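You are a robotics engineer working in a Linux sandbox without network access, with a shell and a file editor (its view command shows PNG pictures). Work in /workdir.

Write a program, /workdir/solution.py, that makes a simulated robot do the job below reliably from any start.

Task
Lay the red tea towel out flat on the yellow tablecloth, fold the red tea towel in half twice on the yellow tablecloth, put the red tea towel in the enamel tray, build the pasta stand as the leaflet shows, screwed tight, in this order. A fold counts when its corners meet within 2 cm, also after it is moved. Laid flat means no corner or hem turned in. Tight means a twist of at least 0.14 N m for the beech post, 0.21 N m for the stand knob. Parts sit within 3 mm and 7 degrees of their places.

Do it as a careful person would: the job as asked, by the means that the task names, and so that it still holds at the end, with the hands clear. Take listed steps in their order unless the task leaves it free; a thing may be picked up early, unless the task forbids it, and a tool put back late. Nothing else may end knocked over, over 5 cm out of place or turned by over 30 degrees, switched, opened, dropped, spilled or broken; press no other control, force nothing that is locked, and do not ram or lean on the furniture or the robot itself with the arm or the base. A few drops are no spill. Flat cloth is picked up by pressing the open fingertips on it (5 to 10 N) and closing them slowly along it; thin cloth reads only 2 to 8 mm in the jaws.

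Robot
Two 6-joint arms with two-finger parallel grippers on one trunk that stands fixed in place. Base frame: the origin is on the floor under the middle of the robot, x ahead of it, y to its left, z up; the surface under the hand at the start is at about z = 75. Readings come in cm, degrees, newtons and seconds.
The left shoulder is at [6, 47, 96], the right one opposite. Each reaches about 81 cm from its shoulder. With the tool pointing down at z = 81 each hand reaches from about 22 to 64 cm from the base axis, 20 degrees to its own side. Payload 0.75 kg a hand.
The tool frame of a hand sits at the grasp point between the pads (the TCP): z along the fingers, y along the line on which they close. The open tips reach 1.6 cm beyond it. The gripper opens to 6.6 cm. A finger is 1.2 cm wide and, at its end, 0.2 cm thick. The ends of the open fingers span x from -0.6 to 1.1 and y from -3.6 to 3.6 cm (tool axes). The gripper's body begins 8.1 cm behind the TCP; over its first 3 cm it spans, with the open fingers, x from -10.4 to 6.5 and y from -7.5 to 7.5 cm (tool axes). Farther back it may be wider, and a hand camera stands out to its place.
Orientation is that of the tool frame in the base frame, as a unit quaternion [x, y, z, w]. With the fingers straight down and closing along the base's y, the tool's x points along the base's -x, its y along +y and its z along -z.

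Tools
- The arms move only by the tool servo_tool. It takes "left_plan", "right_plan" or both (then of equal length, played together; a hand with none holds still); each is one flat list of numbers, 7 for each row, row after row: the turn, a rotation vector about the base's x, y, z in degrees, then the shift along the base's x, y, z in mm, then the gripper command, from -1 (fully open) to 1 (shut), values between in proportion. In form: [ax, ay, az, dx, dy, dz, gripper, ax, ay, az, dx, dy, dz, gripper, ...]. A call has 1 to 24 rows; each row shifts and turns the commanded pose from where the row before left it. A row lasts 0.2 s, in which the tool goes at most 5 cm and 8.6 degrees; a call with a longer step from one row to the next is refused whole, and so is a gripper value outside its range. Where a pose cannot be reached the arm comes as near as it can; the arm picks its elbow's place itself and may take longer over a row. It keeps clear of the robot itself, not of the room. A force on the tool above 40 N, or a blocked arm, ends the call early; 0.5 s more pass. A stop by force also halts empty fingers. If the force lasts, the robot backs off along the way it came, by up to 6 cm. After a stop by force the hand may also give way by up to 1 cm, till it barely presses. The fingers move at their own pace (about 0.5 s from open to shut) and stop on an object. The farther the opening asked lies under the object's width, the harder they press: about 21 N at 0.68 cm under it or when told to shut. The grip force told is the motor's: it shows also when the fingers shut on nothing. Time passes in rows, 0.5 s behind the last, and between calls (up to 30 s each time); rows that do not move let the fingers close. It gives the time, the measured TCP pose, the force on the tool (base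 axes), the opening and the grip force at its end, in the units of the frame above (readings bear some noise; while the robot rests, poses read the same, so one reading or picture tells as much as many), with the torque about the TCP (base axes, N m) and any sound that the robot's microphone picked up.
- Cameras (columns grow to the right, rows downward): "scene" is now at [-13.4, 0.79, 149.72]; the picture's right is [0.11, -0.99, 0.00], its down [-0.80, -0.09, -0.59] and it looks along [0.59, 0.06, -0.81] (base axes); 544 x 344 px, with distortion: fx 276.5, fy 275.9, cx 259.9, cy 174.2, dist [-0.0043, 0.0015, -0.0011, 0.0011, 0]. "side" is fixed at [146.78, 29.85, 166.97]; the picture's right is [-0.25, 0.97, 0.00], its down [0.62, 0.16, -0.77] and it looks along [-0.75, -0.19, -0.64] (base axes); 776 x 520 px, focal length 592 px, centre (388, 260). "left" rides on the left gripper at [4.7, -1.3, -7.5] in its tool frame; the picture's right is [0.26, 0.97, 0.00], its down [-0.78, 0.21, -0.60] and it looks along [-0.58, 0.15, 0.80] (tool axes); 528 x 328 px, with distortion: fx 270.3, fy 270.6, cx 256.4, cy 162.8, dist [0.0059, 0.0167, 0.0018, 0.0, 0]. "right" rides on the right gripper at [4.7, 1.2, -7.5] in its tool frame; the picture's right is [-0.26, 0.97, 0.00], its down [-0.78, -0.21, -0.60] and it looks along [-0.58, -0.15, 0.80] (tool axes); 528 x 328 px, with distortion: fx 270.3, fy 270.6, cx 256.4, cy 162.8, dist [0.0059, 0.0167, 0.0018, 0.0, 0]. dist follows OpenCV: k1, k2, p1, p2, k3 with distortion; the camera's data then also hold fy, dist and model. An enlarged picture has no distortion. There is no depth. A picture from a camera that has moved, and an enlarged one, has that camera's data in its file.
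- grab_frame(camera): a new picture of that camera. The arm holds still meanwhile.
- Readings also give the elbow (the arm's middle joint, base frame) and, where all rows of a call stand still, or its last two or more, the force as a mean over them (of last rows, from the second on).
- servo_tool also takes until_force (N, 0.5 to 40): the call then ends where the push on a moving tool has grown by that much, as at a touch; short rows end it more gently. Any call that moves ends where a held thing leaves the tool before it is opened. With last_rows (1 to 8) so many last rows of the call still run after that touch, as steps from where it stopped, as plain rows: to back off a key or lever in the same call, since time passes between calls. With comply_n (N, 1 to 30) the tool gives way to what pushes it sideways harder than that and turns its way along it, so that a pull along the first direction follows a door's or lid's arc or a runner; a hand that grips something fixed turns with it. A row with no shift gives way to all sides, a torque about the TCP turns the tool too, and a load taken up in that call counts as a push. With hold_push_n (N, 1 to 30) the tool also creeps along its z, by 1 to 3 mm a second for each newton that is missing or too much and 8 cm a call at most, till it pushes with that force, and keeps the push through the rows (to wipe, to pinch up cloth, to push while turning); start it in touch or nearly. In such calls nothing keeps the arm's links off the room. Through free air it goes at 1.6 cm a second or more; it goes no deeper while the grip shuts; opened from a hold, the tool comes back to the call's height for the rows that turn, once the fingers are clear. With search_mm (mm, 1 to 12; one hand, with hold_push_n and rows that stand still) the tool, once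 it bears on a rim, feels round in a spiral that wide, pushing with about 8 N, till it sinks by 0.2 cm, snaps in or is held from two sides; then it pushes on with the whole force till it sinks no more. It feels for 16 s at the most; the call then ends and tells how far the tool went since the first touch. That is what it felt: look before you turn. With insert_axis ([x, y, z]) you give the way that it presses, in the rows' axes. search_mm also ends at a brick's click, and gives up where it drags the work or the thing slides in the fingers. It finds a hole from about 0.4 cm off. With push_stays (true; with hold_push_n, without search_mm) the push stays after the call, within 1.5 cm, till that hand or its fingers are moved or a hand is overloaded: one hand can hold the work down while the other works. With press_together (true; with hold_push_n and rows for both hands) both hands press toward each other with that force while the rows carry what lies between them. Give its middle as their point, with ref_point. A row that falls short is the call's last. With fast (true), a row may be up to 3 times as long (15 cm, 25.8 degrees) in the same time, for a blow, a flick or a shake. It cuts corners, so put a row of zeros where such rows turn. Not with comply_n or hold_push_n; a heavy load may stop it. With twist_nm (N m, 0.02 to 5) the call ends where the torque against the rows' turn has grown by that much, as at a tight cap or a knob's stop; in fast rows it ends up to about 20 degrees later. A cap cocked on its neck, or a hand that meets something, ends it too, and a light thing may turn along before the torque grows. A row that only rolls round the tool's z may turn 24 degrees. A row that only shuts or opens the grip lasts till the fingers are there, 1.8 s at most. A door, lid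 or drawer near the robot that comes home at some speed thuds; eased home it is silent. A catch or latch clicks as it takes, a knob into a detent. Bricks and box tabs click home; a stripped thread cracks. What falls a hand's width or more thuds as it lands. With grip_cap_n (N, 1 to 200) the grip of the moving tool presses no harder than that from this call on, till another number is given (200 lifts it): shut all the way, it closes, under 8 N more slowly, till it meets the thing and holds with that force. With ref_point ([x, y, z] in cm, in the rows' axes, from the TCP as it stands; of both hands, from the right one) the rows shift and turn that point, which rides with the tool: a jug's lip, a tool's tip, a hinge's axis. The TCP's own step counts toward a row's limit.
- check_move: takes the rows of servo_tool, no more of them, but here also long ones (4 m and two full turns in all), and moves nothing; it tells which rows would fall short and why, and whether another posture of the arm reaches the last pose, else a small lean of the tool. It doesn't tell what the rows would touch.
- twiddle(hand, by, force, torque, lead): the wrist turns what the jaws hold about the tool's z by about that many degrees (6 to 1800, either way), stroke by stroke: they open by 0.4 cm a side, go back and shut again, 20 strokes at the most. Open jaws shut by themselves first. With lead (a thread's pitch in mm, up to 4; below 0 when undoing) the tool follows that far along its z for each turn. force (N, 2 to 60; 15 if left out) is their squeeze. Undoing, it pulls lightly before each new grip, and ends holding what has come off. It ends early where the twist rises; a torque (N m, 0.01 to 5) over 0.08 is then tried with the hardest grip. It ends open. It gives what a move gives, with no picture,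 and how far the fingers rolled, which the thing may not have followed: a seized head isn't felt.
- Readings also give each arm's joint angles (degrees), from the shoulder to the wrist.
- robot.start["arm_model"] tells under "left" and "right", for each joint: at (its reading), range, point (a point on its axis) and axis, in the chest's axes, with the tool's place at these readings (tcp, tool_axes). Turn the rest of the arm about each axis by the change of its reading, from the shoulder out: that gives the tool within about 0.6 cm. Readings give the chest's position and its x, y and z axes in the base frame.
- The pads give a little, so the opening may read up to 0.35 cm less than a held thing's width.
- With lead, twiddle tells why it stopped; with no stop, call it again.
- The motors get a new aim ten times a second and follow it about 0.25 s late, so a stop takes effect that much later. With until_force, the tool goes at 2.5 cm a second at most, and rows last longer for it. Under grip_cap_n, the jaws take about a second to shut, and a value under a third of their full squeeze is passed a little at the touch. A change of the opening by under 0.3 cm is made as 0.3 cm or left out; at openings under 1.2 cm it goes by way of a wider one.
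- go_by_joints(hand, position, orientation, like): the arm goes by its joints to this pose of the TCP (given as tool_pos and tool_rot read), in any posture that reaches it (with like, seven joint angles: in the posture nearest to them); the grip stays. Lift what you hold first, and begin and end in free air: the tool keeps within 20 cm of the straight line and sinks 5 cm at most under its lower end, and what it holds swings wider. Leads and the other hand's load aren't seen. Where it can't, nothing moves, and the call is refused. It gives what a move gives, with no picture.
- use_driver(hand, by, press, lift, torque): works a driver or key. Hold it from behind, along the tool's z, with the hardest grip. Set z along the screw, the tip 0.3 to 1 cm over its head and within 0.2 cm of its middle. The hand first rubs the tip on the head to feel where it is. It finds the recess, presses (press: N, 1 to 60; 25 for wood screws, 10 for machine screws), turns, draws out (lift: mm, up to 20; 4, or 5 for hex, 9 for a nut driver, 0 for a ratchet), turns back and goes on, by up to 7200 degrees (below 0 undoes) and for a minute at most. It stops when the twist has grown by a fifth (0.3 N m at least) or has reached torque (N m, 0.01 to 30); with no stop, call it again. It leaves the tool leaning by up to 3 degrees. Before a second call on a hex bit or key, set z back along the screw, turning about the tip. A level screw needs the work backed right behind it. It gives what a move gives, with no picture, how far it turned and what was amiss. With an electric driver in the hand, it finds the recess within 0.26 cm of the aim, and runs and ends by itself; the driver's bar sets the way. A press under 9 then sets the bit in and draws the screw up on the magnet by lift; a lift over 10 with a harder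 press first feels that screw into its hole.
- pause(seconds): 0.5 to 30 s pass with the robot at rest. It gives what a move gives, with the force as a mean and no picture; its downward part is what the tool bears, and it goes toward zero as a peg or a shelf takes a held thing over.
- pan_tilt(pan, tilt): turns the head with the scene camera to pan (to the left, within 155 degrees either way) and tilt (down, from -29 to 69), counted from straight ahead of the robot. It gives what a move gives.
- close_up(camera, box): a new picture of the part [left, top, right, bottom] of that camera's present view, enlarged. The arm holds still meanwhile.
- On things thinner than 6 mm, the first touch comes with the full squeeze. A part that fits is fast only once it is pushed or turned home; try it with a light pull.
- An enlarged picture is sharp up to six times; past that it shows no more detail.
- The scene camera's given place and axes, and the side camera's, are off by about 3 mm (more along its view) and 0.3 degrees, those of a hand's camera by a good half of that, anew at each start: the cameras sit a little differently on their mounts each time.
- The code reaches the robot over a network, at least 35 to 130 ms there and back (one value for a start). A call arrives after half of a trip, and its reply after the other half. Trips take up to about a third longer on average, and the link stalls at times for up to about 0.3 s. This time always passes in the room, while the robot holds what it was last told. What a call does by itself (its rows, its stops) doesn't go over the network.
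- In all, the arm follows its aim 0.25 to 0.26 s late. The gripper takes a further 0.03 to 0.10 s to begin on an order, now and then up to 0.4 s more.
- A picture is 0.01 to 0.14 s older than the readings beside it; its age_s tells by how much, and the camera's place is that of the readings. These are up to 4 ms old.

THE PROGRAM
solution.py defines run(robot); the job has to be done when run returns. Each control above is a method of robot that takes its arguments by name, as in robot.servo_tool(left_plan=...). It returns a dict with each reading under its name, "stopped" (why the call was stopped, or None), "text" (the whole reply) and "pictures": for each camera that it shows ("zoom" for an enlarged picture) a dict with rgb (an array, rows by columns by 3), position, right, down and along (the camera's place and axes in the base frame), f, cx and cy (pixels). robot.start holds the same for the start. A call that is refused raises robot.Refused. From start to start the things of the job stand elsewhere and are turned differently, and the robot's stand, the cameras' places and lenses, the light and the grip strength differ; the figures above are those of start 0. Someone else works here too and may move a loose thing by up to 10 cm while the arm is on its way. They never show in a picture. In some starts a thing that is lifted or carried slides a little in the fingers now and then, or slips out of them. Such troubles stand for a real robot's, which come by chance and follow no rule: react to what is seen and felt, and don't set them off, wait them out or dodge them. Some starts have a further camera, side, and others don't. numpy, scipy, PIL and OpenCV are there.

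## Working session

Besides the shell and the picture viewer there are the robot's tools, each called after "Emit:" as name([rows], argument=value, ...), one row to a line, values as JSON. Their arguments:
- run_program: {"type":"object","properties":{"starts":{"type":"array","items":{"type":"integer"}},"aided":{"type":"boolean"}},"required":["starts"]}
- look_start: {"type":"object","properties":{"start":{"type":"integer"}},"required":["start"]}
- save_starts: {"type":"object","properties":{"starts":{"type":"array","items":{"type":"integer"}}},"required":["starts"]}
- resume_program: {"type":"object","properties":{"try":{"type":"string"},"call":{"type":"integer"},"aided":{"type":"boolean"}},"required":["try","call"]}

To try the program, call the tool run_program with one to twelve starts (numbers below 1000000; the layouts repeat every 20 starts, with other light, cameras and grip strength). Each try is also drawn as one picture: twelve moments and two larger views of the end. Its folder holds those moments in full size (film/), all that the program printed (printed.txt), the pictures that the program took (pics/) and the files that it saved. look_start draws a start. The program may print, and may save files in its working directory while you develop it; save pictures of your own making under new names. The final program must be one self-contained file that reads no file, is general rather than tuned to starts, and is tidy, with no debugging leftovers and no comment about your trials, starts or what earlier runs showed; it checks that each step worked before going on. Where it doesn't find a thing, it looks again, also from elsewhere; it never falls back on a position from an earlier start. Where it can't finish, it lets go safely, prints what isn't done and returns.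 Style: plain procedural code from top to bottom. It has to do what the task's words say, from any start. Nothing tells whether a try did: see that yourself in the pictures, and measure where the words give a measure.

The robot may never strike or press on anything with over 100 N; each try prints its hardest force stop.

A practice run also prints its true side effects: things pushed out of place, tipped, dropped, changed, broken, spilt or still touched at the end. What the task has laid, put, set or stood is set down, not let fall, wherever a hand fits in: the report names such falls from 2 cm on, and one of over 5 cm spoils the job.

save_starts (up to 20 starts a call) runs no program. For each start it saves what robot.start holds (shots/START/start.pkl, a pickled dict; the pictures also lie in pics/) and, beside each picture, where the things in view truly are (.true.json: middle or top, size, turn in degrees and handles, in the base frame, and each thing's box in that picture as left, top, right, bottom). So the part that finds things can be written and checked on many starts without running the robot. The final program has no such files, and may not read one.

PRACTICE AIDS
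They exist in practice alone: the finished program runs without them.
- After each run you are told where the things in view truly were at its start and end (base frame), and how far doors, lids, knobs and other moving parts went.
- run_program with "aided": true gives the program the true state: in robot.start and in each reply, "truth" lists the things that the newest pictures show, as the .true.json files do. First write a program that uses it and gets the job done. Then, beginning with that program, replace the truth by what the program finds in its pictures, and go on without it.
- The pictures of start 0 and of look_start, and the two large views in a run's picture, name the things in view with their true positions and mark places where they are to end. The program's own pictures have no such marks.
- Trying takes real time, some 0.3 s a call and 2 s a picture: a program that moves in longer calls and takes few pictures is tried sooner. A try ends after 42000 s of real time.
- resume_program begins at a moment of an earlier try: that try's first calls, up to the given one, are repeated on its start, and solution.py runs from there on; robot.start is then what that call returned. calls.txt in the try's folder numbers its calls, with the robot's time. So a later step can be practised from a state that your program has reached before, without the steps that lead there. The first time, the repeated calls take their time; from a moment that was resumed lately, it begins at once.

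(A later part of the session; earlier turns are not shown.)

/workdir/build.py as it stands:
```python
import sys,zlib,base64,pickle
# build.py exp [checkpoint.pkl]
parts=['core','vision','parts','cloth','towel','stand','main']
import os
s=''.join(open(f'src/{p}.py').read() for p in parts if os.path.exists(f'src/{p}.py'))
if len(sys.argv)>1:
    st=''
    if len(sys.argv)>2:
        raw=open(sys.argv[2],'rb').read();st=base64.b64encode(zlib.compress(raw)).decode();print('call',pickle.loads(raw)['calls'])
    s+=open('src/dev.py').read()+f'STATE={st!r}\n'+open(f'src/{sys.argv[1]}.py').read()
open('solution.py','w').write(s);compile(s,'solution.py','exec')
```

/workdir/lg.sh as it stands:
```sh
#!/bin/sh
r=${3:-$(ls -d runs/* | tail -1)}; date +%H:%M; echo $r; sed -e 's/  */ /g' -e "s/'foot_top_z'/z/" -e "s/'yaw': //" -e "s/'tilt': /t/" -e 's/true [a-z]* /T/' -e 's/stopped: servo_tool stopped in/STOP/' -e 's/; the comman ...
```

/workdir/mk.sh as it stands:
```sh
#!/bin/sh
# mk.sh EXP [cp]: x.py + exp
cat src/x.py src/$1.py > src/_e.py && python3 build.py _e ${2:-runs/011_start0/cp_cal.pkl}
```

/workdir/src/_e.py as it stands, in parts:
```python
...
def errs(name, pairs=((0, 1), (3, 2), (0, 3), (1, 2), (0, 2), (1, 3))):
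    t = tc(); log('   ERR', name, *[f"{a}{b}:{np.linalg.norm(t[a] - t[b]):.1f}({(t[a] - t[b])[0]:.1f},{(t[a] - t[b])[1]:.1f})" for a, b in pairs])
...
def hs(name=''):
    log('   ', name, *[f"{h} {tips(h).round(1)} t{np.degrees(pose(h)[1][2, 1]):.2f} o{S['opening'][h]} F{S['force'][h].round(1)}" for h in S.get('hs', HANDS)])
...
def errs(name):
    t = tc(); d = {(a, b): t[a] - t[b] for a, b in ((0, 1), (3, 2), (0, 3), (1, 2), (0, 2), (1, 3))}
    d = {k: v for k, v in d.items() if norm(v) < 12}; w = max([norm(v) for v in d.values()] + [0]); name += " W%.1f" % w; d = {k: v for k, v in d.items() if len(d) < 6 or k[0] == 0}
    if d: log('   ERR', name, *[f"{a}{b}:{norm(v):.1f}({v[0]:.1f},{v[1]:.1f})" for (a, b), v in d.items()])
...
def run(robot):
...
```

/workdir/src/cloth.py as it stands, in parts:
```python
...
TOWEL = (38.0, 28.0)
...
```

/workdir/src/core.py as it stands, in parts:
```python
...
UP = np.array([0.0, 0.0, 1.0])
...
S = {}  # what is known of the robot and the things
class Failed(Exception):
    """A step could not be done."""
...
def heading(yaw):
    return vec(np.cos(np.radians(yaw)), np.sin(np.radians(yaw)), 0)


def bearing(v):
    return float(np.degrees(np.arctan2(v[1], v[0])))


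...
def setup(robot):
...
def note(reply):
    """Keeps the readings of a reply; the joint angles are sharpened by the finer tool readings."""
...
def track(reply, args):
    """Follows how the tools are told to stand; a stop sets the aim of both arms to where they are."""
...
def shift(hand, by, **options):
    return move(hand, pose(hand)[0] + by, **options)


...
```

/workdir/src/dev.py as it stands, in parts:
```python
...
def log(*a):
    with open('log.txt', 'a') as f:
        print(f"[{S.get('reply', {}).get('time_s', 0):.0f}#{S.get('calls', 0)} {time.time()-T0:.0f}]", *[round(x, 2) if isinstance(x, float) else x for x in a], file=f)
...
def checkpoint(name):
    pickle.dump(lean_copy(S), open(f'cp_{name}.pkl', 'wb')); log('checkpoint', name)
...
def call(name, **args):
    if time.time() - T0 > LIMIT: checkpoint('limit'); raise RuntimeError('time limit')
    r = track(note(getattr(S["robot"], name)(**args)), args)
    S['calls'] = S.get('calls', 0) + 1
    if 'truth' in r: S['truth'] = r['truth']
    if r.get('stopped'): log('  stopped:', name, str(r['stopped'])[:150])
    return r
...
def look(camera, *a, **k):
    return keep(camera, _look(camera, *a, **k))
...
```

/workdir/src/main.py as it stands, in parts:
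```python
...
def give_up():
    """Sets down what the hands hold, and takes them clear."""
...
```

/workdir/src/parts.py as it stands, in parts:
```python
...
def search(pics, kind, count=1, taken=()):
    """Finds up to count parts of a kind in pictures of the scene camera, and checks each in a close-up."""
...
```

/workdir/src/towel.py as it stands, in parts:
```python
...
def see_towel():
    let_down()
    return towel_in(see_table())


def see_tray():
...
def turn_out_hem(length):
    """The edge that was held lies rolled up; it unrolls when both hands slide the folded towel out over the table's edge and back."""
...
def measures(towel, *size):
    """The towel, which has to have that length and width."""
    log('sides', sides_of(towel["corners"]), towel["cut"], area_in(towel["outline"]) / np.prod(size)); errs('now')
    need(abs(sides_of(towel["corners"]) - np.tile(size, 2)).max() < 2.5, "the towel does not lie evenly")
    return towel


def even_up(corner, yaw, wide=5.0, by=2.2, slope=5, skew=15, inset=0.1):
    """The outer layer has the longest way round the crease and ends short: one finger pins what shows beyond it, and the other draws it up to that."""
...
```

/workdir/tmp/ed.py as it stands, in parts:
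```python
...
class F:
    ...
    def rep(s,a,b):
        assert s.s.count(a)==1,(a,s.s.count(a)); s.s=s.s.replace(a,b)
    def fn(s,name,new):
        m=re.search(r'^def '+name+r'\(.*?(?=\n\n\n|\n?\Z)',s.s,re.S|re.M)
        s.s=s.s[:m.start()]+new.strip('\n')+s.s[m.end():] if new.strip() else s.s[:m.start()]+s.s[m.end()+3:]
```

```bash
cd /workdir; ls -d runs/* | sed 's/_start.*//' | uniq -c | awk '$1>1'; for r in runs/076_start*; do echo $r; ls -la --time-style=full-iso $r | head -8; head -1 $r/log.txt; tail -1 $r/log.txt; done; ls runs/145_start3; cat runs/145_start3/printed.txt
```

```text
      2 runs/004
      5 runs/009
      2 runs/074
      2 runs/075
      2 runs/076
runs/076_start2
total 36280
drwxr-xr-x   4 agent agent    4096 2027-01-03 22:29:33.459600400 +0000 .
drwxr-xr-x 154 agent agent    4096 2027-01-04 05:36:11.856824164 +0000 ..
-rw-r--r--   1 agent agent    4459 1970-01-01 00:00:00.000000000 +0000 calls.txt
-rw-r--r--   1 agent agent  117747 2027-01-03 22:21:20.244390542 +0000 cp_cal.pkl
-rw-r--r--   1 agent agent  129276 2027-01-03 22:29:16.887349984 +0000 cp_failed.pkl
-rw-r--r--   1 agent agent  133242 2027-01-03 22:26:32.746765646 +0000 cp_flat.pkl
-rw-r--r--   1 agent agent  127235 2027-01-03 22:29:01.010869686 +0000 cp_fold1.pkl
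[35#26 40] left [-0.24 -0.31 -0.3   1.74 -1.61  1.25 -0.65  0.55 -0.06  0.    0.42 -0.02  0.15 -0.13]
[332#202 565] checkpoint failed
runs/076_start3
total 48428
drwxr-xr-x   4 agent agent    4096 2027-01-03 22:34:32.607614701 +0000 .
drwxr-xr-x 154 agent agent    4096 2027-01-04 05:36:11.856824164 +0000 ..
-rw-r--r--   1 agent agent    6078 1970-01-01 00:00:00.000000000 +0000 calls.txt
-rw-r--r--   1 agent agent  117742 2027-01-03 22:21:20.824249256 +0000 cp_cal.pkl
-rw-r--r--   1 agent agent  127477 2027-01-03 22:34:12.305681171 +0000 cp_failed.pkl
-rw-r--r--   1 agent agent  133289 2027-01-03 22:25:28.013372146 +0000 cp_flat.pkl
-rw-r--r--   1 agent agent  127231 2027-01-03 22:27:48.265740268 +0000 cp_fold1.pkl
[35#25 40] left [-0.89 -0.11 -0.43  3.65  2.95  2.74  0.6   0.55 -0.17 -0.29  0.43  0.06  0.18  0.3 ]
[462#274 860] checkpoint failed
calls.txt
film
film.png
log.txt
moves.pkl
pic_0297_left.pkl
pic_0299_left.pkl
pic_0301_left.pkl
pic_0307_left.pkl
pic_0312_left.pkl
pic_0315_left.pkl
pic_0323_left.pkl
pic_0326_scene.pkl
pic_0327_end_s.pkl
pics
printed.txt
solution.py
```

```bash
cd /workdir && sed -n 325,352p src/towel.py; cat tmp/f2.py; cat src/e56.py src/e55.py src/e54.py; cat tmp/ed.py
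```

```text
def take_corners(towel):
    """Lays the towel down from its diagonal, which shows its other corners, and takes the one next to the right hand's."""
    take_diagonal(towel)
    hs('pinched')
    S["twist"] = dict.fromkeys(HANDS, 0)
    ways = dict(right=((tips("right"), 4), (on_table(6, 4), 26), (on_table(4.5, 2.5), 31)), left=((on_table(41, 14), 8), (on_table(36, 20), 26), (on_table(24, 34), 31)))
    need(carry({hand: [fingertips(hand, *at, 95) for at in way] for hand, way in ways.items()}), "the towel slipped from a hand")
    both([raised(level_pair(4.5, 2.5, 39), 0, 31)], rest=5)
    sv('diag')
    both([raised(level_pair(4.5, 2.5, span), x, height) for span, x, height in ((39, 0, 25), (39, 9, 14), (33, 17, 6))])
    let_go("left")
    aside("left")
    gather(dict(left=tip_of(towel_in(see_table()), heading(215))), 1, HANDS)
    hs('pinched')
    need(carry({"left": [fingertips("left", tips("left") + vec(4, 3, 0), 8, 100)]}), "the towel slipped from the hand")


def fling_out():
    """Hangs the towel by the edge that the hands hold and swings it out onto the tablecloth, so that this edge falls over the table's."""
    pair = level_pair(3.7, 3, min(apart(*both_tips()), 20))
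    both([raised(pair, 8, 14), raised(pair, 8, 28), raised(pair, 0, 37.5)], 3.5)
    pair[1] = pair[0] + vec(-1, spread(TOWEL[1] - 3.5), 0)
    both([raised(pair, 0, 37.5)], 1.5)
    call("pause", seconds=1.0)
    hs('hang'); tw('hang', None, 0)
    both([raised(pair + vec(0, y, 0), x, height) for x, y, height in FLING], 14.5, fast=True)
    let_go(*HANDS)
    attempt(draw_up, TOWEL[0])
import glob,re,sys,numpy as np
np.set_printoptions(precision=1,suppress=True,linewidth=200)
lo=int(sys.argv[1]) if len(sys.argv)>1 else 70
for d in sorted(glob.glob('/workdir/runs/*')):
    n=int(d.split('/')[-1][:3])
    if n<lo: continue
    try: L=open(d+'/log.txt').read().split('\n')
    except: continue
    last=None;k=0
    for l in L:
        m=re.search(r'#(\d+) \d+\] (seen|in) ((?:[-\d.]+ [-\d.]+ [-\d.]+ \| ){4})open ([\d.]+) top ([\d.]+)(.*)',l)
        if not m: continue
        c=np.array(m.group(3).replace('|','').split(),float).reshape(4,3)
        D=np.linalg.norm(c[:,None]-c[None],axis=2)
        if D.max()>5 or c[:,2].min()<74.5: continue
        e=c[0]-c[1:]
        if last is not None and abs(e-last).max()<0.35: continue
        last=e;k+=1
        if k>3: break
        s=np.array(re.findall(r'\(([-\d.]+) ([-\d.]+)\)',m.group(6)),float)
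        print(n,m.group(1),m.group(2),'W%.1f'%D.max(),'x',e[:,0],'y',e[:,1],'z',-e[:,2],'top',m.group(5),np.linalg.norm(s-np.roll(s,-1,0),axis=1) if len(s) else '')
LIMIT = 1500
def run(robot):
    resume(robot); S["board"] += np.random.uniform(-0.05, 0.05)
    try:
        fold_once(); c = see_towel()['corners']; errs('F1'); log('SIDES', sides_of(c)); checkpoint('fold1')
        turn_round(); c = see_towel()['corners']; errs('TURNED'); checkpoint('turned')
        fold_again(); c = see_towel()['corners']; errs('F2'); log('SIDES', sides_of(c)); checkpoint('fold2')
        line_up_tray(); draw_into_tray()
    except Failed as e: log('FAILED', e)
def run(robot):
    resume(robot); S['hs'] = ['left']
    try:
        draw_into_tray(); middle, yaw = see_tray(); S['tray'] = middle, yaw; checkpoint('in')
        for k in range(3):
            even_up(middle - 7 * heading(yaw - 90) + 9.5 * heading(yaw) + 0.4 * UP, yaw - 90)
        see_tray(); errs('END'); sz('end', middle, 13)
    except Failed as e: log('FAILED', e)
LIMIT = 1200
def run(robot):
    resume(robot); S["board"] += np.random.uniform(-0.05, 0.05)
    try:
        turn_round(); c = see_towel()['corners']; errs('TURNED'); checkpoint('turned')
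        fold_again(); c = see_towel()['corners']; errs('F2'); log('SIDES', sides_of(c)); checkpoint('fold2')
        line_up_tray(); draw_into_tray()
    except Failed as e: log('FAILED', e)
import re
class F:
    def __init__(s,p): s.p='/workdir/src/'+p+'.py'; s.s=open(s.p).read()
    def __enter__(s): return s
    def __exit__(s,t,*a):
        if t is None: open(s.p,'w').write(s.s)
    def rep(s,a,b):
        assert s.s.count(a)==1,(a,s.s.count(a)); s.s=s.s.replace(a,b)
    def fn(s,name,new):
        m=re.search(r'^def '+name+r'\(.*?(?=\n\n\n|\n?\Z)',s.s,re.S|re.M)
        s.s=s.s[:m.start()]+new.strip('\n')+s.s[m.end():] if new.strip() else s.s[:m.start()]+s.s[m.end()+3:]
```

```bash
cd /workdir && for r in runs/009_start*; do echo $r; ls -la --time-style=full-iso $r | awk 'NR>3{print $7,$9}' | tr '\n' ' '; tail -1 $r/log.txt | cut -c1-30; done; for r in runs/073* runs/074* runs/075* runs/140*; do echo $r; head -1 $r/log.txt | cut -c1-20; tail -1 $r/log.txt | cut -c1-30; done; nproc; ps aux --sort=-%cpu | head -5 | cut -c1-150
```

```text
runs/009_start2
00:00:00.000000000 calls.txt 00:00:00.000000000 film.png 02:25:05.166297068 printed.txt 02:24:04.258737702 solution.py runs/009_start3
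00:00:00.000000000 calls.txt 00:00:00.000000000 film.png 02:25:03.722297133 printed.txt 02:24:05.487110351 solution.py runs/009_start6
00:00:00.000000000 calls.txt 00:00:00.000000000 film.png 02:25:11.074296803 printed.txt 02:24:03.716304924 solution.py runs/009_start7
00:00:00.000000000 calls.txt 00:00:00.000000000 film.png 02:25:10.582296825 printed.txt 02:24:02.629904925 solution.py runs/009_start9
00:00:00.000000000 calls.txt 00:00:00.000000000 film.png 02:25:06.674297000 printed.txt 02:24:03.831413292 solution.py runs/073_start1
[36#26 41] left [-0.
[244#142 314] checkpoint faile
runs/074_start1
[36#26 42] left [-0.
[493#264 1071] checkpoint fail
runs/074_start2
[37#26 44] left [-0.
[54#30 58]   stopped: servo_to
runs/075_start1
[34#26 41] left [-0.
[277#176 451] checkpoint faile
runs/075_start2
[35#26 42] left [-0.
[382#233 673] checkpoint faile
runs/140_start3
[224#128 0] seen 27.
[519#290 531] [11.54  7.98  0.
2
USER       PID %CPU %MEM    VSZ   RSS TTY      STAT START   TIME COMMAND
agent    11305  7.6  0.0   5660  2884 ?        S    05:40   0:00 bash /dev/fd/3
root         1  0.2  0.3  65884 13996 ?        S<Ll Jan03   1:20 /process_api --firecracker-init --addr 0.0.0.0:2024 --max-ws-buffer-size 32768 --bloc
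root       446  0.2  0.0      0     0 ?        I    Jan03   1:08 [kdamond.0]tail: cannot open 'runs/009_start2/log.txt' for reading: No such file or directory
tail: cannot open 'runs/009_start3/log.txt' for reading: No such file or directory
tail: cannot open 'runs/009_start6/log.txt' for reading: No such file or directory
tail: cannot open 'runs/009_start7/log.txt' for reading: No such file or directory
tail: cannot open 'runs/009_start9/log.txt' for reading: No such file or directory
```

```bash
cd /workdir && free -m && df -h /workdir | tail -1 && du -sh runs && cat src/e57.py; grep -n "Refused" src/core.py src/vision.py src/parts.py src/stand.py src/towel.py; sed -n 1,110p src/vision.py
```

```text
               total        used        free      shared  buff/cache   available
Mem:            3984         368        3552          13         294        3616
Swap:              0           0           0
/dev/vda        252G  4.3G   77G   6% /
2.7G	runs
def jog(slope, inset=0.7, wide=4.4, by=1.8, skew=20):
    c = see_towel()['corners']; u, v = unit(c[2] - c[3]), unit(c[0] - c[3])
    errs('BEFORE'); tw('before', c)
    pin, inward = c[3] + inset * u + 3.3 * v, rot(skew * UP) @ u
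    goal = fingertips('left', pin + (wide / 2 + 0.15) * inward, 0.7, closing_along(inward, pin, 'left'), 0)
    hover({'left': (goal[0] + 0.9 * UP, goal[1])}, wide)
    press({'left': slope * np.sign(goal[1][:, 1] @ inward)}, 6); hs('pressed'); errs('PRESSED %g' % slope); tw('pressed'); look('left')
    openings = np.linspace(wide, wide - by, 5)
    bear({'left': sum((row((ORIGIN, LEVEL), (-(a - b) / 2 * inward, LEVEL), b) for a, b in zip(openings, openings[1:])), [])}, 6)
    S['grip']['left'] = openings[-1]
    hs('pinched'); errs('JOGGED'); tw('jogged'); look('left')
    rise(['left'], TABLE + 5, rest=0)
def run(robot):
    resume(robot); S['hs'] = ['left']
    try:
        for slope in (11, 7, 4): jog(slope)
        t = see_towel(); errs('J'); log(sides_of(t['corners'])); checkpoint('fold2')
    except Failed as e: log('FAILED', e)


# ---------------------------------------------------------------- pictures

def prepared(picture):
    pic = dict(picture)
    pic["eye"] = np.array(pic["position"], float)
    pic["axes"] = Rotation.from_matrix(np.array([pic["right"], pic["down"], pic["along"]], float).T).as_matrix()
    pic["size"] = vec(*pic["rgb"].shape[1::-1])
    return pic


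def project(pic, points):
    """Pixel places (whole numbers are pixel middles) of points in the base frame."""
    c = (np.asarray(points, float) - pic["eye"]) @ pic["axes"]
    depth = np.maximum(c[..., 2], 0.5)
    x, y = c[..., 0] / depth, c[..., 1] / depth
    if pic.get("dist") is not None:
        k1, k2, p1, p2, k3 = pic["dist"]
        r2 = np.minimum(x * x + y * y, 4)
        s = 1 + r2 * (k1 + r2 * (k2 + r2 * k3))
        x, y = x * s + 2 * p1 * x * y + p2 * (r2 + 2 * x * x), y * s + p1 * (r2 + 2 * y * y) + 2 * p2 * x * y
    return np.stack([pic["cx"] - 0.5 + pic["f"] * x, pic["cy"] - 0.5 + pic.get("fy", pic["f"]) * y], -1)


def rays(pic, pixels):
    pixels = np.asarray(pixels, float)
    K = np.array([[pic["f"], 0, pic["cx"] - 0.5], [0, pic.get("fy", pic["f"]), pic["cy"] - 0.5], [0, 0, 1]])
    dist = np.array(pic["dist"], float) if pic.get("dist") is not None else None
    xy = cv2.undistortPoints(pixels.reshape(-1, 1, 2), K, dist).reshape(pixels.shape)
    return unit(np.concatenate([xy, np.ones_like(xy[..., :1])], -1) @ pic["axes"].T)


def on_level(pic, pixels, z):
    """Where the lines of sight through pixels meet the height z."""
    d = rays(pic, pixels)
    return pic["eye"] + d * ((z - pic["eye"][2]) / d[..., 2:])


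def sample(image, pixels):
    shape = pixels.shape[:-1]
    flat = pixels.reshape(shape[0], -1, 2).astype(np.float32)
    out = cv2.remap(image, flat[..., 0], flat[..., 1], cv2.INTER_LINEAR, borderMode=cv2.BORDER_REPLICATE)
    return out.reshape(shape + image.shape[2:])


def inside(pic, pixels, margin=0):
    return ((pixels >= margin) & (pixels <= pic["size"] - 1 - margin)).all(-1)


# ---------------------------------------------------------------- shapes and their edges

def across(axis):
    """Two unit vectors at right angles to axis and to each other."""
    u = unit(np.cross(axis, np.eye(3)[np.argmin(abs(axis))]))
    return u, np.cross(axis, u)


def drum(a, b, radius, rims=(1, 1), sides=True):
    """A cylinder from a to b; rims tells which of its ends show as edges."""
    a, b = np.array(a, float), np.array(b, float)
    axis = unit(b - a)
    u, v = across(axis)
    angles = np.arange(16) * np.pi / 8
    normals = np.vstack([np.outer(np.cos(angles), u) + np.outer(np.sin(angles), v), axis, -axis])
    offsets = normals @ a + np.r_[np.full(16, radius * 0.97), norm(b - a), 0]
    return dict(circles=[(c, axis, radius) for c, shown in zip((a, b), rims) if shown],
                tubes=[(a, b, radius)] if sides else [], hull=(normals, offsets))


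def ring(centre, axis, radius):
    return dict(circles=[(np.array(centre, float), np.array(axis, float), radius)])


def octagon(radius, low, high):
    """An upright eight-sided block; radius goes to the middle of its faces."""
    corners = np.array([heading(22.5 + 45 * k) for k in range(8)]) * radius / np.cos(np.pi / 8)
    lines = [(corners[k] + z * UP, corners[k - 1] + z * UP) for k in range(8) for z in (low, high)]
    lines += [(c + low * UP, c + high * UP) for c in corners]
    normals = np.array([heading(45 * k) for k in range(8)] + [UP, -UP])
    return dict(lines=lines, hull=(normals, np.r_[np.full(8, radius), high, -low]))


def block(corners):
    """The convex body round the corners; it only hides things."""
    faces = np.unique(ConvexHull(corners).equations.round(6), axis=0)
    return dict(hull=(faces[:, :3], -faces[:, 3]))


def placed(shapes, p, R):
    """The shapes turned by R and shifted by p."""
    out = []
    for s in shapes:
        t = dict(circles=[(R @ c + p, R @ n, r) for c, n, r in s.get("circles", ())],
                 tubes=[(R @ a + p, R @ b + p, r) for a, b, r in s.get("tubes", ())],
                 lines=[(R @ a + p, R @ b + p) for a, b in s.get("lines", ())])
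        if "hull" in s:
            normals = s["hull"][0] @ R.T
            t["hull"] = normals, s["hull"][1] + normals @ p
        out.append(t)
    return out


def hidden(points, eye, shapes):
    """Which points have one of the shapes between them and the eye."""
    out = np.zeros(len(points), bool)
    for s in shapes:
        if "hull" in s:
            normals, offsets = s["hull"]
            room = offsets - 0.015 - points @ normals.T
```

```bash
cd /workdir && cat > tmp/p.py <<'E'
import sys; sys.path.append('tmp')
from ed import F
with F('towel') as f:
    f.rep("for x in (1.3, min(length - 1, 14.5)):","for x in (1.3, 14.5):")
    f.rep("def turn_out_hem(length):","def turn_out_hem():")
    f.rep("length, 1.1, -20)\n    turn_out_hem(length / 2)","length, 0.5, -20)\n    turn_out_hem()")
    f.rep("length, -0.5, 9)\n    turn_out_hem(length / 2)","length, -0.5, 9)\n    turn_out_hem()")
    f.rep("hs('pinched'); errs('JOGGED'); look('left')\n    shift(\"left\", 2.5 * UP + 0.6 * way, rest=0); errs('UP')","hs('pinched')\n    shift(\"left\", 2.5 * UP + 0.6 * way, rest=0)\n    errs('JOGGED')")
    f.rep("    hs('pressed'); errs('PRESSED')\n    S[\"grip\"]","    hs('pressed')\n    S[\"grip\"]")
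    f.rep('''def line_up_tray():''','''def even_up_on_table():
    corners = measures(see_towel(), TOWEL[1] / 2, TOWEL[0] / 2)["corners"]
    for _ in range(2):
        even_up(corners[3], bearing(corners[2] - corners[1]) - 90)


def even_up_in_tray():
    middle, yaw = see_tray()
    for _ in range(3):
        even_up(middle - 7 * heading(yaw - 90) + 9.5 * heading(yaw) + 0.4 * UP, yaw - 90)


def line_up_tray():''')
    f.rep('''    attempt(line_up_tray)
    attempt(draw_into_tray)
''','''    attempt(even_up_on_table)
    attempt(line_up_tray)
    checkpoint('lined')
    attempt(draw_into_tray)
    checkpoint('in')
    attempt(even_up_in_tray)
''')
    f.rep("    attempt(turn_round)\n","    attempt(turn_round)\n    checkpoint('turned')\n")
    f.rep("    checkpoint('towel')","    checkpoint('towel'); errs('END')")
with F('core') as f:
    f.fn('call','''def call(name, **args):
    try:
        return track(note(getattr(S["robot"], name)(**args)), args)
    except S["robot"].Refused as problem:
        raise Failed(f"the robot refused a call ({problem})") from problem
''')
with F('dev') as f:
    f.rep('''    r = track(note(getattr(S["robot"], name)(**args)), args)
''','''    r = _call(name, **args)
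''')
    f.rep("LIMIT = 900\n","LIMIT = 900\n_call = call\n")
with F('main') as f:
    f.rep('except (Failed, S["robot"].Refused) as problem:','except Failed as problem:')
    f.fn('run','''def run(robot):
    setup(robot)
    steps = {get_ready: "finding the things", tidy_towel: "laying the towel flat, folding it twice and putting it in the tray", build_stand: "building the pasta stand"}
    for step, what in list(steps.items()):
        try:
            step()
            del steps[step]
        except Failed as problem:
            log('FAILED', problem); checkpoint('failed')
            print(f"Gave up {what}, because {problem}.")
            give_up()
        if get_ready in steps:
            break
    print(f"Not done: {'; '.join(steps.values())}." if steps else "The folded towel is in the tray and the pasta stand is built.")
''')
E
python3 tmp/p.py; cat > src/t1.py <<'E'
LIMIT = 1500
def build_stand(): pass
_attempt = attempt
def attempt(step, *a, tries=3):
    return _attempt(step, *a, tries=1 if step is fold_and_stow else 3 if step is lay_flat else tries)
E
cat > bs.py <<'E'
# batch summary: bs.py RUN
import glob,re,sys
for d in sorted(glob.glob('/workdir/runs/%s_*'%sys.argv[1]),key=lambda s:int(s.split('start')[1])):
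    try: L=open(d+'/log.txt').read().split('\n')
    except: print(d,'no log'); continue
    out=[];w=''
    for l in L:
        m=re.search(r'ERR (\w+) W([\d.]+)',l)
        if m:
            w=m.group(2)
            if m.group(1) in('BEFORE',): out.append('j'+w)
            if m.group(1) in('IN','END','START'): out.append(m.group(1)+w)
            if m.group(1)=='now' and float(w)>0: out.append(w)
        if ' hang ' in l and 'left' in l: out.append('shake')
        m=re.search(r'#(\d+) \d+\] checkpoint (flat|fold1|turned|fold2|lined|in|limit)',l)
        if m: out.append('|'+m.group(2)+'#'+m.group(1))
        m=re.search(r'#(\d+) \d+\] (AGAIN|FAILED) (.*)',l)
        if m: out.append('<%s#%s %s>'%(m.group(2)[0],m.group(1),m.group(3).replace('the ','')[:32]))
        if 'stopped:' in l: out.append('!')
    p=open(d+'/printed.txt').read()
    print(d.split('_')[-1],' '.join(out),L[-2].split(']')[0]+']',p.strip().split('\n')[-1][:100] if 'Traceback' in p else '')
E
./mk.sh t1 && python3 bs.py 140
```

```text
call 52
start3 |fold1#181 2.3 |turned#193 1.2 |fold2#261 2.4 START2.4 IN2.5 [519#290 531] 
```

Emit:
run_program(starts=[0,1,2,4,5,6,7,8], aided=true)

```text
start 0: the program ran to its end; ended at 598 s after 324 calls; force stops 0; side effects: none; picture: runs/146_start0/film.png
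truly, at the start (base frame, cm): red tea towel middle [46.5, 27.4, 76.0], its own corners [[29.7, 34.5, 75.1], [28.4, 21.3, 75.1], [63.8, 21.8, 75.1], [61.5, 36.3, 75.1]], 51% lying open; yellow tablecloth top [58.6, 16.1, 75.0], turned -90.0 degrees; towel tray top [39.6, 48.6, 75.4], turned -75.0 degrees; marble foot middle [50.1, 3.1, 77.6], turned -90.0 degrees; walnut hub middle [34.6, 5.1, 77.0], turned -90.0 degrees; brass washer middle [49.1, -12.9, 76.9], turned -90.0 degrees; drying rod middle [36.1, -2.4, 77.1], turned -90.0 degrees; drying rod middle [36.1, -6.2, 77.1], turned -90.0 degrees; drying rod middle [36.1, -10.0, 77.1], turned -90.0 degrees; drying rod middle [36.1, -13.8, 77.1], turned -90.0 degrees; drying rod middle [36.1, -17.6, 77.1], turned -90.0 degrees; drying rod middle [36.1, -21.4, 77.1], turned -90.0 degrees; drying rod middle [36.1, -25.2, 77.1], turned -90.0 degrees; drying rod middle [36.1, -29.0, 77.1], turned -90.0 degrees; beech post middle [55.6, -17.8, 77.7], turned 0.0 degrees; stand knob middle [49.1, -20.9, 77.4], turned -90.0 degrees
truly, at the end (base frame, cm): red tea towel middle [39.9, 46.3, 76.0], its own corners [[48.0, 54.8, 76.6], [47.0, 54.5, 75.5], [46.5, 54.3, 75.7], [46.9, 54.7, 75.9]], 26% lying open; yellow tablecloth top [58.6, 16.1, 75.0], turned -90.0 degrees; towel tray top [39.5, 47.9, 75.4], turned -73.0 degrees; marble foot middle [50.1, 3.1, 77.6], turned -90.0 degrees; walnut hub middle [34.6, 5.1, 77.0], turned -90.0 degrees; brass washer middle [49.1, -12.9, 76.9], turned -90.0 degrees; drying rod middle [36.1, -2.4, 77.1], turned -90.0 degrees; drying rod middle [36.1, -6.2, 77.1], turned -90.0 degrees; drying rod middle [36.1, -10.0, 77.1], turned -90.0 degrees; drying rod middle [36.1,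 -13.8, 77.1], turned -90.0 degrees; drying rod middle [36.1, -17.6, 77.1], turned -90.0 degrees; drying rod middle [36.1, -21.4, 77.1], turned -90.0 degrees; drying rod middle [36.1, -25.2, 77.1], turned -90.0 degrees; drying rod middle [36.1, -29.0, 77.1], turned -90.0 degrees; beech post middle [55.6, -17.8, 77.7], turned 0.0 degrees; stand knob middle [49.1, -20.9, 77.4], turned -90.0 degrees
Trying again: the towel does not lie flat.
The folded towel is in the tray and the pasta stand is built.

start 1: the program ran to its end; ended at 308 s after 179 calls; force stops 0; side effects: none; picture: runs/146_start1/film.png
truly, at the start (base frame, cm): red tea towel middle [44.4, 25.1, 75.9], its own corners [[26.8, 29.2, 75.1], [27.8, 15.8, 75.1], [62.3, 22.8, 75.1], [57.6, 36.5, 75.1]], 52% lying open; yellow tablecloth top [58.6, 16.1, 75.0], turned -90.0 degrees; towel tray top [38.9, 52.2, 75.4], turned -88.0 degrees; marble foot middle [50.1, 3.1, 77.6], turned -90.0 degrees; walnut hub middle [34.6, 5.1, 77.0], turned -90.0 degrees; brass washer middle [49.1, -12.9, 76.9], turned -90.0 degrees; drying rod middle [36.1, -2.4, 77.1], turned -90.0 degrees; drying rod middle [36.1, -6.2, 77.1], turned -90.0 degrees; drying rod middle [36.1, -10.0, 77.1], turned -90.0 degrees; drying rod middle [36.1, -13.8, 77.1], turned -90.0 degrees; drying rod middle [36.1, -17.6, 77.1], turned -90.0 degrees; drying rod middle [36.1, -21.4, 77.1], turned -90.0 degrees; drying rod middle [36.1, -25.2, 77.1], turned -90.0 degrees; drying rod middle [36.1, -29.0, 77.1], turned -90.0 degrees; beech post middle [55.6, -17.8, 77.7], turned 0.0 degrees; stand knob middle [49.1, -20.9, 77.4], turned -90.0 degrees
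truly, at the end (base frame, cm): red tea towel middle [45.3, 25.7, 75.1], its own corners [[26.7, 40.5, 75.1], [25.8, 14.0, 76.0], [63.0, 11.0, 75.1], [64.5, 38.9, 75.1]], 100% lying open; yellow tablecloth top [58.6, 16.1, 75.0], turned -90.0 degrees; towel tray top [38.6, 51.5, 75.4], turned -88.0 degrees; marble foot middle [50.1, 3.1, 77.6], turned -90.0 degrees; walnut hub middle [34.6, 5.1, 77.0], turned -90.0 degrees; brass washer middle [49.1, -12.9, 76.9], turned -90.0 degrees; drying rod middle [36.1, -2.4, 77.1], turned -90.0 degrees; drying rod middle [36.1, -6.2, 77.1], turned -90.0 degrees; drying rod middle [36.1, -10.0, 77.1], turned -90.0 degrees; drying rod middle [36.1, -13.8, 77.1], turned -90.0 degrees; drying rod middle [36.1, -17.6, 77.1], turned -90.0 degrees; drying rod middle [36.1, -21.4, 77.1], turned -90.0 degrees; drying rod middle [36.1, -25.2, 77.1], turned -90.0 degrees; drying rod middle [36.1, -29.0, 77.1], turned -90.0 degrees; beech post middle [55.6, -17.8, 77.7], turned 0.0 degrees; stand knob middle [49.1, -20.9, 77.4], turned -90.0 degrees
Trying again: the towel does not lie flat.
Trying again: the towel does not lie flat.
Gave up laying the towel flat, folding it twice and putting it in the tray, because the towel does not lie flat.
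Not done: laying the towel flat, folding it twice and putting it in the tray.

start 2: the program ran to its end; ended at 568 s after 320 calls; force stops 0; side effects: none; picture: runs/146_start2/film.png
truly, at the start (base frame, cm): red tea towel middle [39.4, 23.3, 76.2], its own corners [[22.1, 29.7, 75.1], [22.0, 16.5, 75.1], [56.8, 18.7, 75.1], [54.0, 33.0, 75.1]], 48% lying open; yellow tablecloth top [58.6, 16.1, 75.0], turned -90.0 degrees; towel tray top [41.1, 51.1, 75.4], turned -90.0 degrees; marble foot middle [50.1, 3.1, 77.6], turned -90.0 degrees; walnut hub middle [34.6, 5.1, 77.0], turned -90.0 degrees; brass washer middle [49.1, -12.9, 76.9], turned -90.0 degrees; drying rod middle [36.1, -2.4, 77.1], turned -90.0 degrees; drying rod middle [36.1, -6.2, 77.1], turned -90.0 degrees; drying rod middle [36.1, -10.0, 77.1], turned -90.0 degrees; drying rod middle [36.1, -13.8, 77.1], turned -90.0 degrees; drying rod middle [36.1, -17.6, 77.1], turned -90.0 degrees; drying rod middle [36.1, -21.4, 77.1], turned -90.0 degrees; drying rod middle [36.1, -25.2, 77.1], turned -90.0 degrees; drying rod middle [36.1, -29.0, 77.1], turned -90.0 degrees; beech post middle [55.6, -17.8, 77.7], turned 0.0 degrees; stand knob middle [49.1, -20.9, 77.4], turned -90.0 degrees
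truly, at the end (base frame, cm): red tea towel middle [40.4, 48.2, 76.0], its own corners [[50.9, 43.3, 77.0], [49.2, 55.7, 75.5], [48.9, 56.7, 75.8], [48.8, 44.4, 76.8]], 27% lying open; yellow tablecloth top [58.6, 16.1, 75.0], turned -90.0 degrees; towel tray top [40.6, 50.2, 75.4], turned -89.0 degrees; marble foot middle [50.1, 3.1, 77.6], turned -90.0 degrees; walnut hub middle [34.6, 5.1, 77.0], turned -90.0 degrees; brass washer middle [49.1, -12.9, 76.9], turned -90.0 degrees; drying rod middle [36.1, -2.5, 77.1], turned -90.0 degrees; drying rod middle [36.1, -6.3, 77.1], turned -90.0 degrees; drying rod middle [36.1, -10.1, 77.1], turned -90.0 degrees; drying rod middle [36.1, -13.9, 77.1], turned -90.0 degrees; drying rod middle [36.1, -17.7, 77.1], turned -90.0 degrees; drying rod middle [36.1, -21.5, 77.1], turned -90.0 degrees; drying rod middle [36.1, -25.3, 77.1], turned -90.0 degrees; drying rod middle [36.1, -29.1, 77.1], turned -90.0 degrees; beech post middle [55.6, -17.8, 77.7], turned 0.0 degrees; stand knob middle [49.1, -20.9, 77.4], turned -90.0 degrees
The folded towel is in the tray and the pasta stand is built.

start 4: the program ran to its end; ended at 316 s after 172 calls; force stops 0; side effects: none; picture: runs/146_start4/film.png
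truly, at the start (base frame, cm): red tea towel middle [41.8, 24.1, 75.9], its own corners [[25.4, 31.3, 75.1], [23.8, 18.0, 75.1], [59.0, 18.5, 75.1], [56.8, 32.9, 75.1]], 52% lying open; yellow tablecloth top [58.6, 16.1, 75.0], turned -90.0 degrees; towel tray top [40.9, 46.1, 75.4], turned -87.0 degrees; marble foot middle [50.1, 3.1, 77.6], turned -90.0 degrees; walnut hub middle [34.6, 5.1, 77.0], turned -90.0 degrees; brass washer middle [49.1, -12.9, 76.9], turned -90.0 degrees; drying rod middle [36.1, -2.4, 77.1], turned -90.0 degrees; drying rod middle [36.1, -6.2, 77.1], turned -90.0 degrees; drying rod middle [36.1, -10.0, 77.1], turned -90.0 degrees; drying rod middle [36.1, -13.8, 77.1], turned -90.0 degrees; drying rod middle [36.1, -17.6, 77.1], turned -90.0 degrees; drying rod middle [36.1, -21.4, 77.1], turned -90.0 degrees; drying rod middle [36.1, -25.2, 77.1], turned -90.0 degrees; drying rod middle [36.1, -29.0, 77.1], turned -90.0 degrees; beech post middle [55.6, -17.8, 77.7], turned 0.0 degrees; stand knob middle [49.1, -20.9, 77.4], turned -90.0 degrees
truly, at the end (base frame, cm): red tea towel middle [44.9, 25.9, 75.3], its own corners [[26.2, 32.5, 75.1], [25.4, 13.7, 75.2], [63.4, 12.3, 75.1], [59.5, 38.4, 75.2]], 88% lying open; yellow tablecloth top [58.6, 16.1, 75.0], turned -90.0 degrees; towel tray top [41.2, 46.3, 75.4], turned -86.0 degrees; marble foot middle [50.1, 3.1, 77.6], turned -90.0 degrees; walnut hub middle [34.6, 5.1, 77.0], turned -90.0 degrees; brass washer middle [49.1, -12.9, 76.9], turned -90.0 degrees; drying rod middle [36.1, -2.4, 77.1], turned -90.0 degrees; drying rod middle [36.1, -6.2, 77.1], turned -90.0 degrees; drying rod middle [36.1, -10.0, 77.1], turned -90.0 degrees; drying rod middle [36.1,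 -13.8, 77.1], turned -90.0 degrees; drying rod middle [36.1, -17.6, 77.1], turned -90.0 degrees; drying rod middle [36.1, -21.4, 77.1], turned -90.0 degrees; drying rod middle [36.1, -25.2, 77.1], turned -90.0 degrees; drying rod middle [36.1, -29.0, 77.1], turned -90.0 degrees; beech post middle [55.6, -17.8, 77.7], turned 0.0 degrees; stand knob middle [49.1, -20.9, 77.4], turned -90.0 degrees
Trying again: the towel does not lie flat.
Trying again: the towel does not lie flat.
Gave up laying the towel flat, folding it twice and putting it in the tray, because the towel does not lie flat.
Not done: laying the towel flat, folding it twice and putting it in the tray.

start 5: the program ran to its end; ended at 374 s after 203 calls; force stops 0; side effects: none; picture: runs/146_start5/film.png
truly, at the start (base frame, cm): red tea towel middle [47.1, 25.1, 76.2], its own corners [[30.8, 33.2, 75.1], [29.1, 20.2, 75.1], [63.6, 18.9, 75.1], [62.8, 33.0, 75.1]], 48% lying open; yellow tablecloth top [58.6, 16.1, 75.0], turned -90.0 degrees; towel tray top [40.6, 48.4, 75.4], turned -86.0 degrees; marble foot middle [50.1, 3.1, 77.6], turned -90.0 degrees; walnut hub middle [34.6, 5.1, 77.0], turned -90.0 degrees; brass washer middle [49.1, -12.9, 76.9], turned -90.0 degrees; drying rod middle [36.1, -2.4, 77.1], turned -90.0 degrees; drying rod middle [36.1, -6.2, 77.1], turned -90.0 degrees; drying rod middle [36.1, -10.0, 77.1], turned -90.0 degrees; drying rod middle [36.1, -13.8, 77.1], turned -90.0 degrees; drying rod middle [36.1, -17.6, 77.1], turned -90.0 degrees; drying rod middle [36.1, -21.4, 77.1], turned -90.0 degrees; drying rod middle [36.1, -25.2, 77.1], turned -90.0 degrees; drying rod middle [36.1, -29.0, 77.1], turned -90.0 degrees; beech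 post middle [55.6, -17.8, 77.7], turned 0.0 degrees; stand knob middle [49.1, -20.9, 77.4], turned -90.0 degrees
truly, at the end (base frame, cm): red tea towel middle [29.5, 27.1, 75.4], its own corners [[22.4, 41.7, 76.5], [19.7, 15.7, 74.9], [20.4, 14.0, 75.2], [23.8, 41.0, 77.8]], 48% lying open; yellow tablecloth top [58.6, 16.1, 75.0], turned -90.0 degrees; towel tray top [40.7, 48.6, 75.4], turned -86.0 degrees; marble foot middle [50.1, 3.1, 77.6], turned -90.0 degrees; walnut hub middle [34.6, 5.1, 77.0], turned -90.0 degrees; brass washer middle [49.1, -12.9, 76.9], turned -90.0 degrees; drying rod middle [36.1, -2.5, 77.1], turned -90.0 degrees; drying rod middle [36.1, -6.3, 77.1], turned -90.0 degrees; drying rod middle [36.1, -10.1, 77.1], turned -90.0 degrees; drying rod middle [36.1, -13.9, 77.1], turned -90.0 degrees; drying rod middle [36.1, -17.7, 77.1], turned -90.0 degrees; drying rod middle [36.1, -21.5, 77.1], turned -90.0 degrees; drying rod middle [36.1, -25.3, 77.1], turned -90.0 degrees; drying rod middle [36.1, -29.1, 77.1], turned -90.0 degrees; beech post middle [55.6, -17.8, 77.7], turned 0.0 degrees; stand knob middle [49.1, -20.9, 77.4], turned -90.0 degrees
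Trying again: the towel does not lie flat.
Trying again: the towel does not lie evenly.
Trying again: the towel does not lie evenly.
Gave up laying the towel flat, folding it twice and putting it in the tray, because the towel does not lie evenly.
Not done: laying the towel flat, folding it twice and putting it in the tray.

start 6: the program ran to its end; ended at 556 s after 308 calls; force stops 0; side effects: none; picture: runs/146_start6/film.png
truly, at the start (base frame, cm): red tea towel middle [46.7, 21.2, 75.9], its own corners [[29.3, 26.4, 75.1], [29.5, 13.0, 75.1], [64.4, 17.7, 75.1], [60.4, 31.8, 75.1]], 51% lying open; yellow tablecloth top [58.6, 11.1, 75.0], turned -90.0 degrees; towel tray top [41.5, 43.1, 75.4], turned -89.0 degrees; marble foot middle [50.1, -1.9, 77.6], turned -90.0 degrees; walnut hub middle [34.6, 0.1, 77.0], turned -90.0 degrees; brass washer middle [49.1, -17.9, 76.9], turned -90.0 degrees; drying rod middle [36.1, -7.4, 77.1], turned -90.0 degrees; drying rod middle [36.1, -11.2, 77.1], turned -90.0 degrees; drying rod middle [36.1, -15.0, 77.1], turned -90.0 degrees; drying rod middle [36.1, -18.8, 77.1], turned -90.0 degrees; drying rod middle [36.1, -22.6, 77.1], turned -90.0 degrees; drying rod middle [36.1, -26.4, 77.1], turned -90.0 degrees; drying rod middle [36.1, -30.2, 77.1], turned -90.0 degrees; drying rod middle [36.1, -34.0, 77.1], turned -90.0 degrees; beech post middle [55.6, -22.8, 77.7], turned 0.0 degrees; stand knob middle [49.1, -25.9, 77.4], turned -90.0 degrees
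truly, at the end (base frame, cm): red tea towel middle [41.9, 42.2, 76.0], its own corners [[53.3, 46.2, 77.0], [51.6, 44.9, 75.5], [51.9, 44.5, 75.7], [52.1, 48.3, 75.5]], 27% lying open; yellow tablecloth top [58.6, 11.1, 75.0], turned -90.0 degrees; towel tray top [41.2, 42.5, 75.4], turned -89.0 degrees; marble foot middle [50.1, -1.9, 77.6], turned -90.0 degrees; walnut hub middle [34.6, 0.1, 77.0], turned -90.0 degrees; brass washer middle [49.1, -17.9, 76.9], turned -90.0 degrees; drying rod middle [36.1, -7.4, 77.1], turned -90.0 degrees; drying rod middle [36.1, -11.2, 77.1], turned -90.0 degrees; drying rod middle [36.1, -15.0, 77.1], turned -90.0 degrees; drying rod middle [36.1, -18.8, 77.1], turned -90.0 degrees; drying rod middle [36.1, -22.6, 77.1], turned -90.0 degrees; drying rod middle [36.1, -26.4, 77.1], turned -90.0 degrees; drying rod middle [36.1, -30.2, 77.1], turned -90.0 degrees; drying rod middle [36.1, -34.0, 77.1], turned -90.0 degrees; beech post middle [55.6, -22.8, 77.7], turned 0.0 degrees; stand knob middle [49.1, -25.9, 77.4], turned -90.0 degrees
Trying again: the towel does not lie flat.
Trying again: the towel is not in the tray.
Trying again: the left arm does not reach [61.0, 23.0, 80.0].
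Gave up laying the towel flat, folding it twice and putting it in the tray, because the left arm does not reach [60.0, 23.0, 80.0].
Not done: laying the towel flat, folding it twice and putting it in the tray.

start 7: the program ran to its end; ended at 701 s after 377 calls; force stops 2, the hardest at 43 N; side effects: none; picture: runs/146_start7/film.png
truly, at the start (base frame, cm): red tea towel middle [41.6, 25.1, 76.1], its own corners [[24.3, 31.3, 75.1], [24.4, 18.0, 75.1], [59.0, 20.9, 75.1], [56.0, 35.0, 75.1]], 49% lying open; yellow tablecloth top [58.6, 16.1, 75.0], turned -90.0 degrees; towel tray top [40.8, 50.9, 75.4], turned -93.0 degrees; marble foot middle [50.1, 3.1, 77.6], turned -90.0 degrees; walnut hub middle [34.6, 5.1, 77.0], turned -90.0 degrees; brass washer middle [49.1, -12.9, 76.9], turned -90.0 degrees; drying rod middle [36.1, -2.4, 77.1], turned -90.0 degrees; drying rod middle [36.1, -6.2, 77.1], turned -90.0 degrees; drying rod middle [36.1, -10.0, 77.1], turned -90.0 degrees; drying rod middle [36.1, -13.8, 77.1], turned -90.0 degrees; drying rod middle [36.1, -17.6, 77.1], turned -90.0 degrees; drying rod middle [36.1, -21.4, 77.1], turned -90.0 degrees; drying rod middle [36.1, -25.2, 77.1], turned -90.0 degrees; drying rod middle [36.1, -29.0, 77.1], turned -90.0 degrees; beech post middle [55.6, -17.8, 77.7], turned 0.0 degrees; stand knob middle [49.1, -20.9, 77.4], turned -90.0 degrees
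truly, at the end (base frame, cm): red tea towel middle [41.6, 51.9, 76.0], its own corners [[51.2, 58.1, 76.6], [50.1, 57.7, 75.5], [49.3, 57.3, 76.4], [47.5, 58.4, 75.5]], 26% lying open; yellow tablecloth top [58.6, 16.1, 75.0], turned -90.0 degrees; towel tray top [41.1, 49.1, 75.4], turned -91.0 degrees; marble foot middle [50.1, 3.1, 77.6], turned -90.0 degrees; walnut hub middle [34.6, 5.1, 77.0], turned -90.0 degrees; brass washer middle [49.1, -12.9, 76.9], turned -90.0 degrees; drying rod middle [36.1, -2.4, 77.1], turned -90.0 degrees; drying rod middle [36.1, -6.2, 77.1], turned -90.0 degrees; drying rod middle [36.1, -10.0, 77.1], turned -90.0 degrees; drying rod middle [36.1, -13.8, 77.1], turned -90.0 degrees; drying rod middle [36.1, -17.6, 77.1], turned -90.0 degrees; drying rod middle [36.1, -21.4, 77.1], turned -90.0 degrees; drying rod middle [36.1, -25.2, 77.1], turned -90.0 degrees; drying rod middle [36.1, -29.0, 77.1], turned -90.0 degrees; beech post middle [55.6, -17.8, 77.7], turned 0.0 degrees; stand knob middle [49.1, -20.9, 77.4], turned -90.0 degrees
Trying again: the towel does not lie flat.
Trying again: the tray did not come along.
Trying again: the tray did not come along.
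The folded towel is in the tray and the pasta stand is built.

start 8: the program ran to its end; ended at 577 s after 324 calls; force stops 0; side effects: none; picture: runs/146_start8/film.png
truly, at the start (base frame, cm): red tea towel middle [41.6, 25.3, 75.9], its own corners [[24.1, 30.5, 75.1], [24.5, 17.0, 75.1], [59.3, 22.1, 75.1], [55.5, 35.9, 75.1]], 52% lying open; yellow tablecloth top [58.6, 16.1, 75.0], turned -90.0 degrees; towel tray top [39.6, 52.8, 75.4], turned -81.0 degrees; marble foot middle [50.1, 3.1, 77.6], turned -90.0 degrees; walnut hub middle [34.6, 5.1, 77.0], turned -90.0 degrees; brass washer middle [49.1, -12.9, 76.9], turned -90.0 degrees; drying rod middle [36.1, -2.4, 77.1], turned -90.0 degrees; drying rod middle [36.1, -6.2, 77.1], turned -90.0 degrees; drying rod middle [36.1, -10.0, 77.1], turned -90.0 degrees; drying rod middle [36.1, -13.8, 77.1], turned -90.0 degrees; drying rod middle [36.1, -17.6, 77.1], turned -90.0 degrees; drying rod middle [36.1, -21.4, 77.1], turned -90.0 degrees; drying rod middle [36.1, -25.2, 77.1], turned -90.0 degrees; drying rod middle [36.1, -29.0, 77.1], turned -90.0 degrees; beech post middle [55.6, -17.8, 77.7], turned 0.0 degrees; stand knob middle [49.1, -20.9, 77.4], turned -90.0 degrees
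truly, at the end (base frame, cm): red tea towel middle [39.1, 53.5, 75.9], its own corners [[47.9, 61.2, 76.4], [46.0, 61.8, 75.5], [46.8, 60.0, 75.7], [46.0, 62.5, 75.5]], 27% lying open; yellow tablecloth top [58.6, 16.1, 75.0], turned -90.0 degrees; towel tray top [39.6, 52.0, 75.4], turned -81.0 degrees; marble foot middle [50.1, 3.1, 77.6], turned -90.0 degrees; walnut hub middle [34.6, 5.1, 77.0], turned -90.0 degrees; brass washer middle [49.1, -12.9, 76.9], turned -90.0 degrees; drying rod middle [36.1, -2.4, 77.1], turned -90.0 degrees; drying rod middle [36.1, -6.2, 77.1], turned -90.0 degrees; drying rod middle [36.1, -10.0, 77.1], turned -90.0 degrees; drying rod middle [36.1, -13.8, 77.1], turned -90.0 degrees; drying rod middle [36.1, -17.6, 77.1], turned -90.0 degrees; drying rod middle [36.1, -21.4, 77.1], turned -90.0 degrees; drying rod middle [36.1, -25.2, 77.1], turned -90.0 degrees; drying rod middle [36.1, -29.0, 77.1], turned -90.0 degrees; beech post middle [55.6, -17.8, 77.7], turned 0.0 degrees; stand knob middle [49.1, -20.9, 77.4], turned -90.0 degrees
Trying again: the towel does not lie flat.
The folded towel is in the tray and the pasta stand is built.
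```

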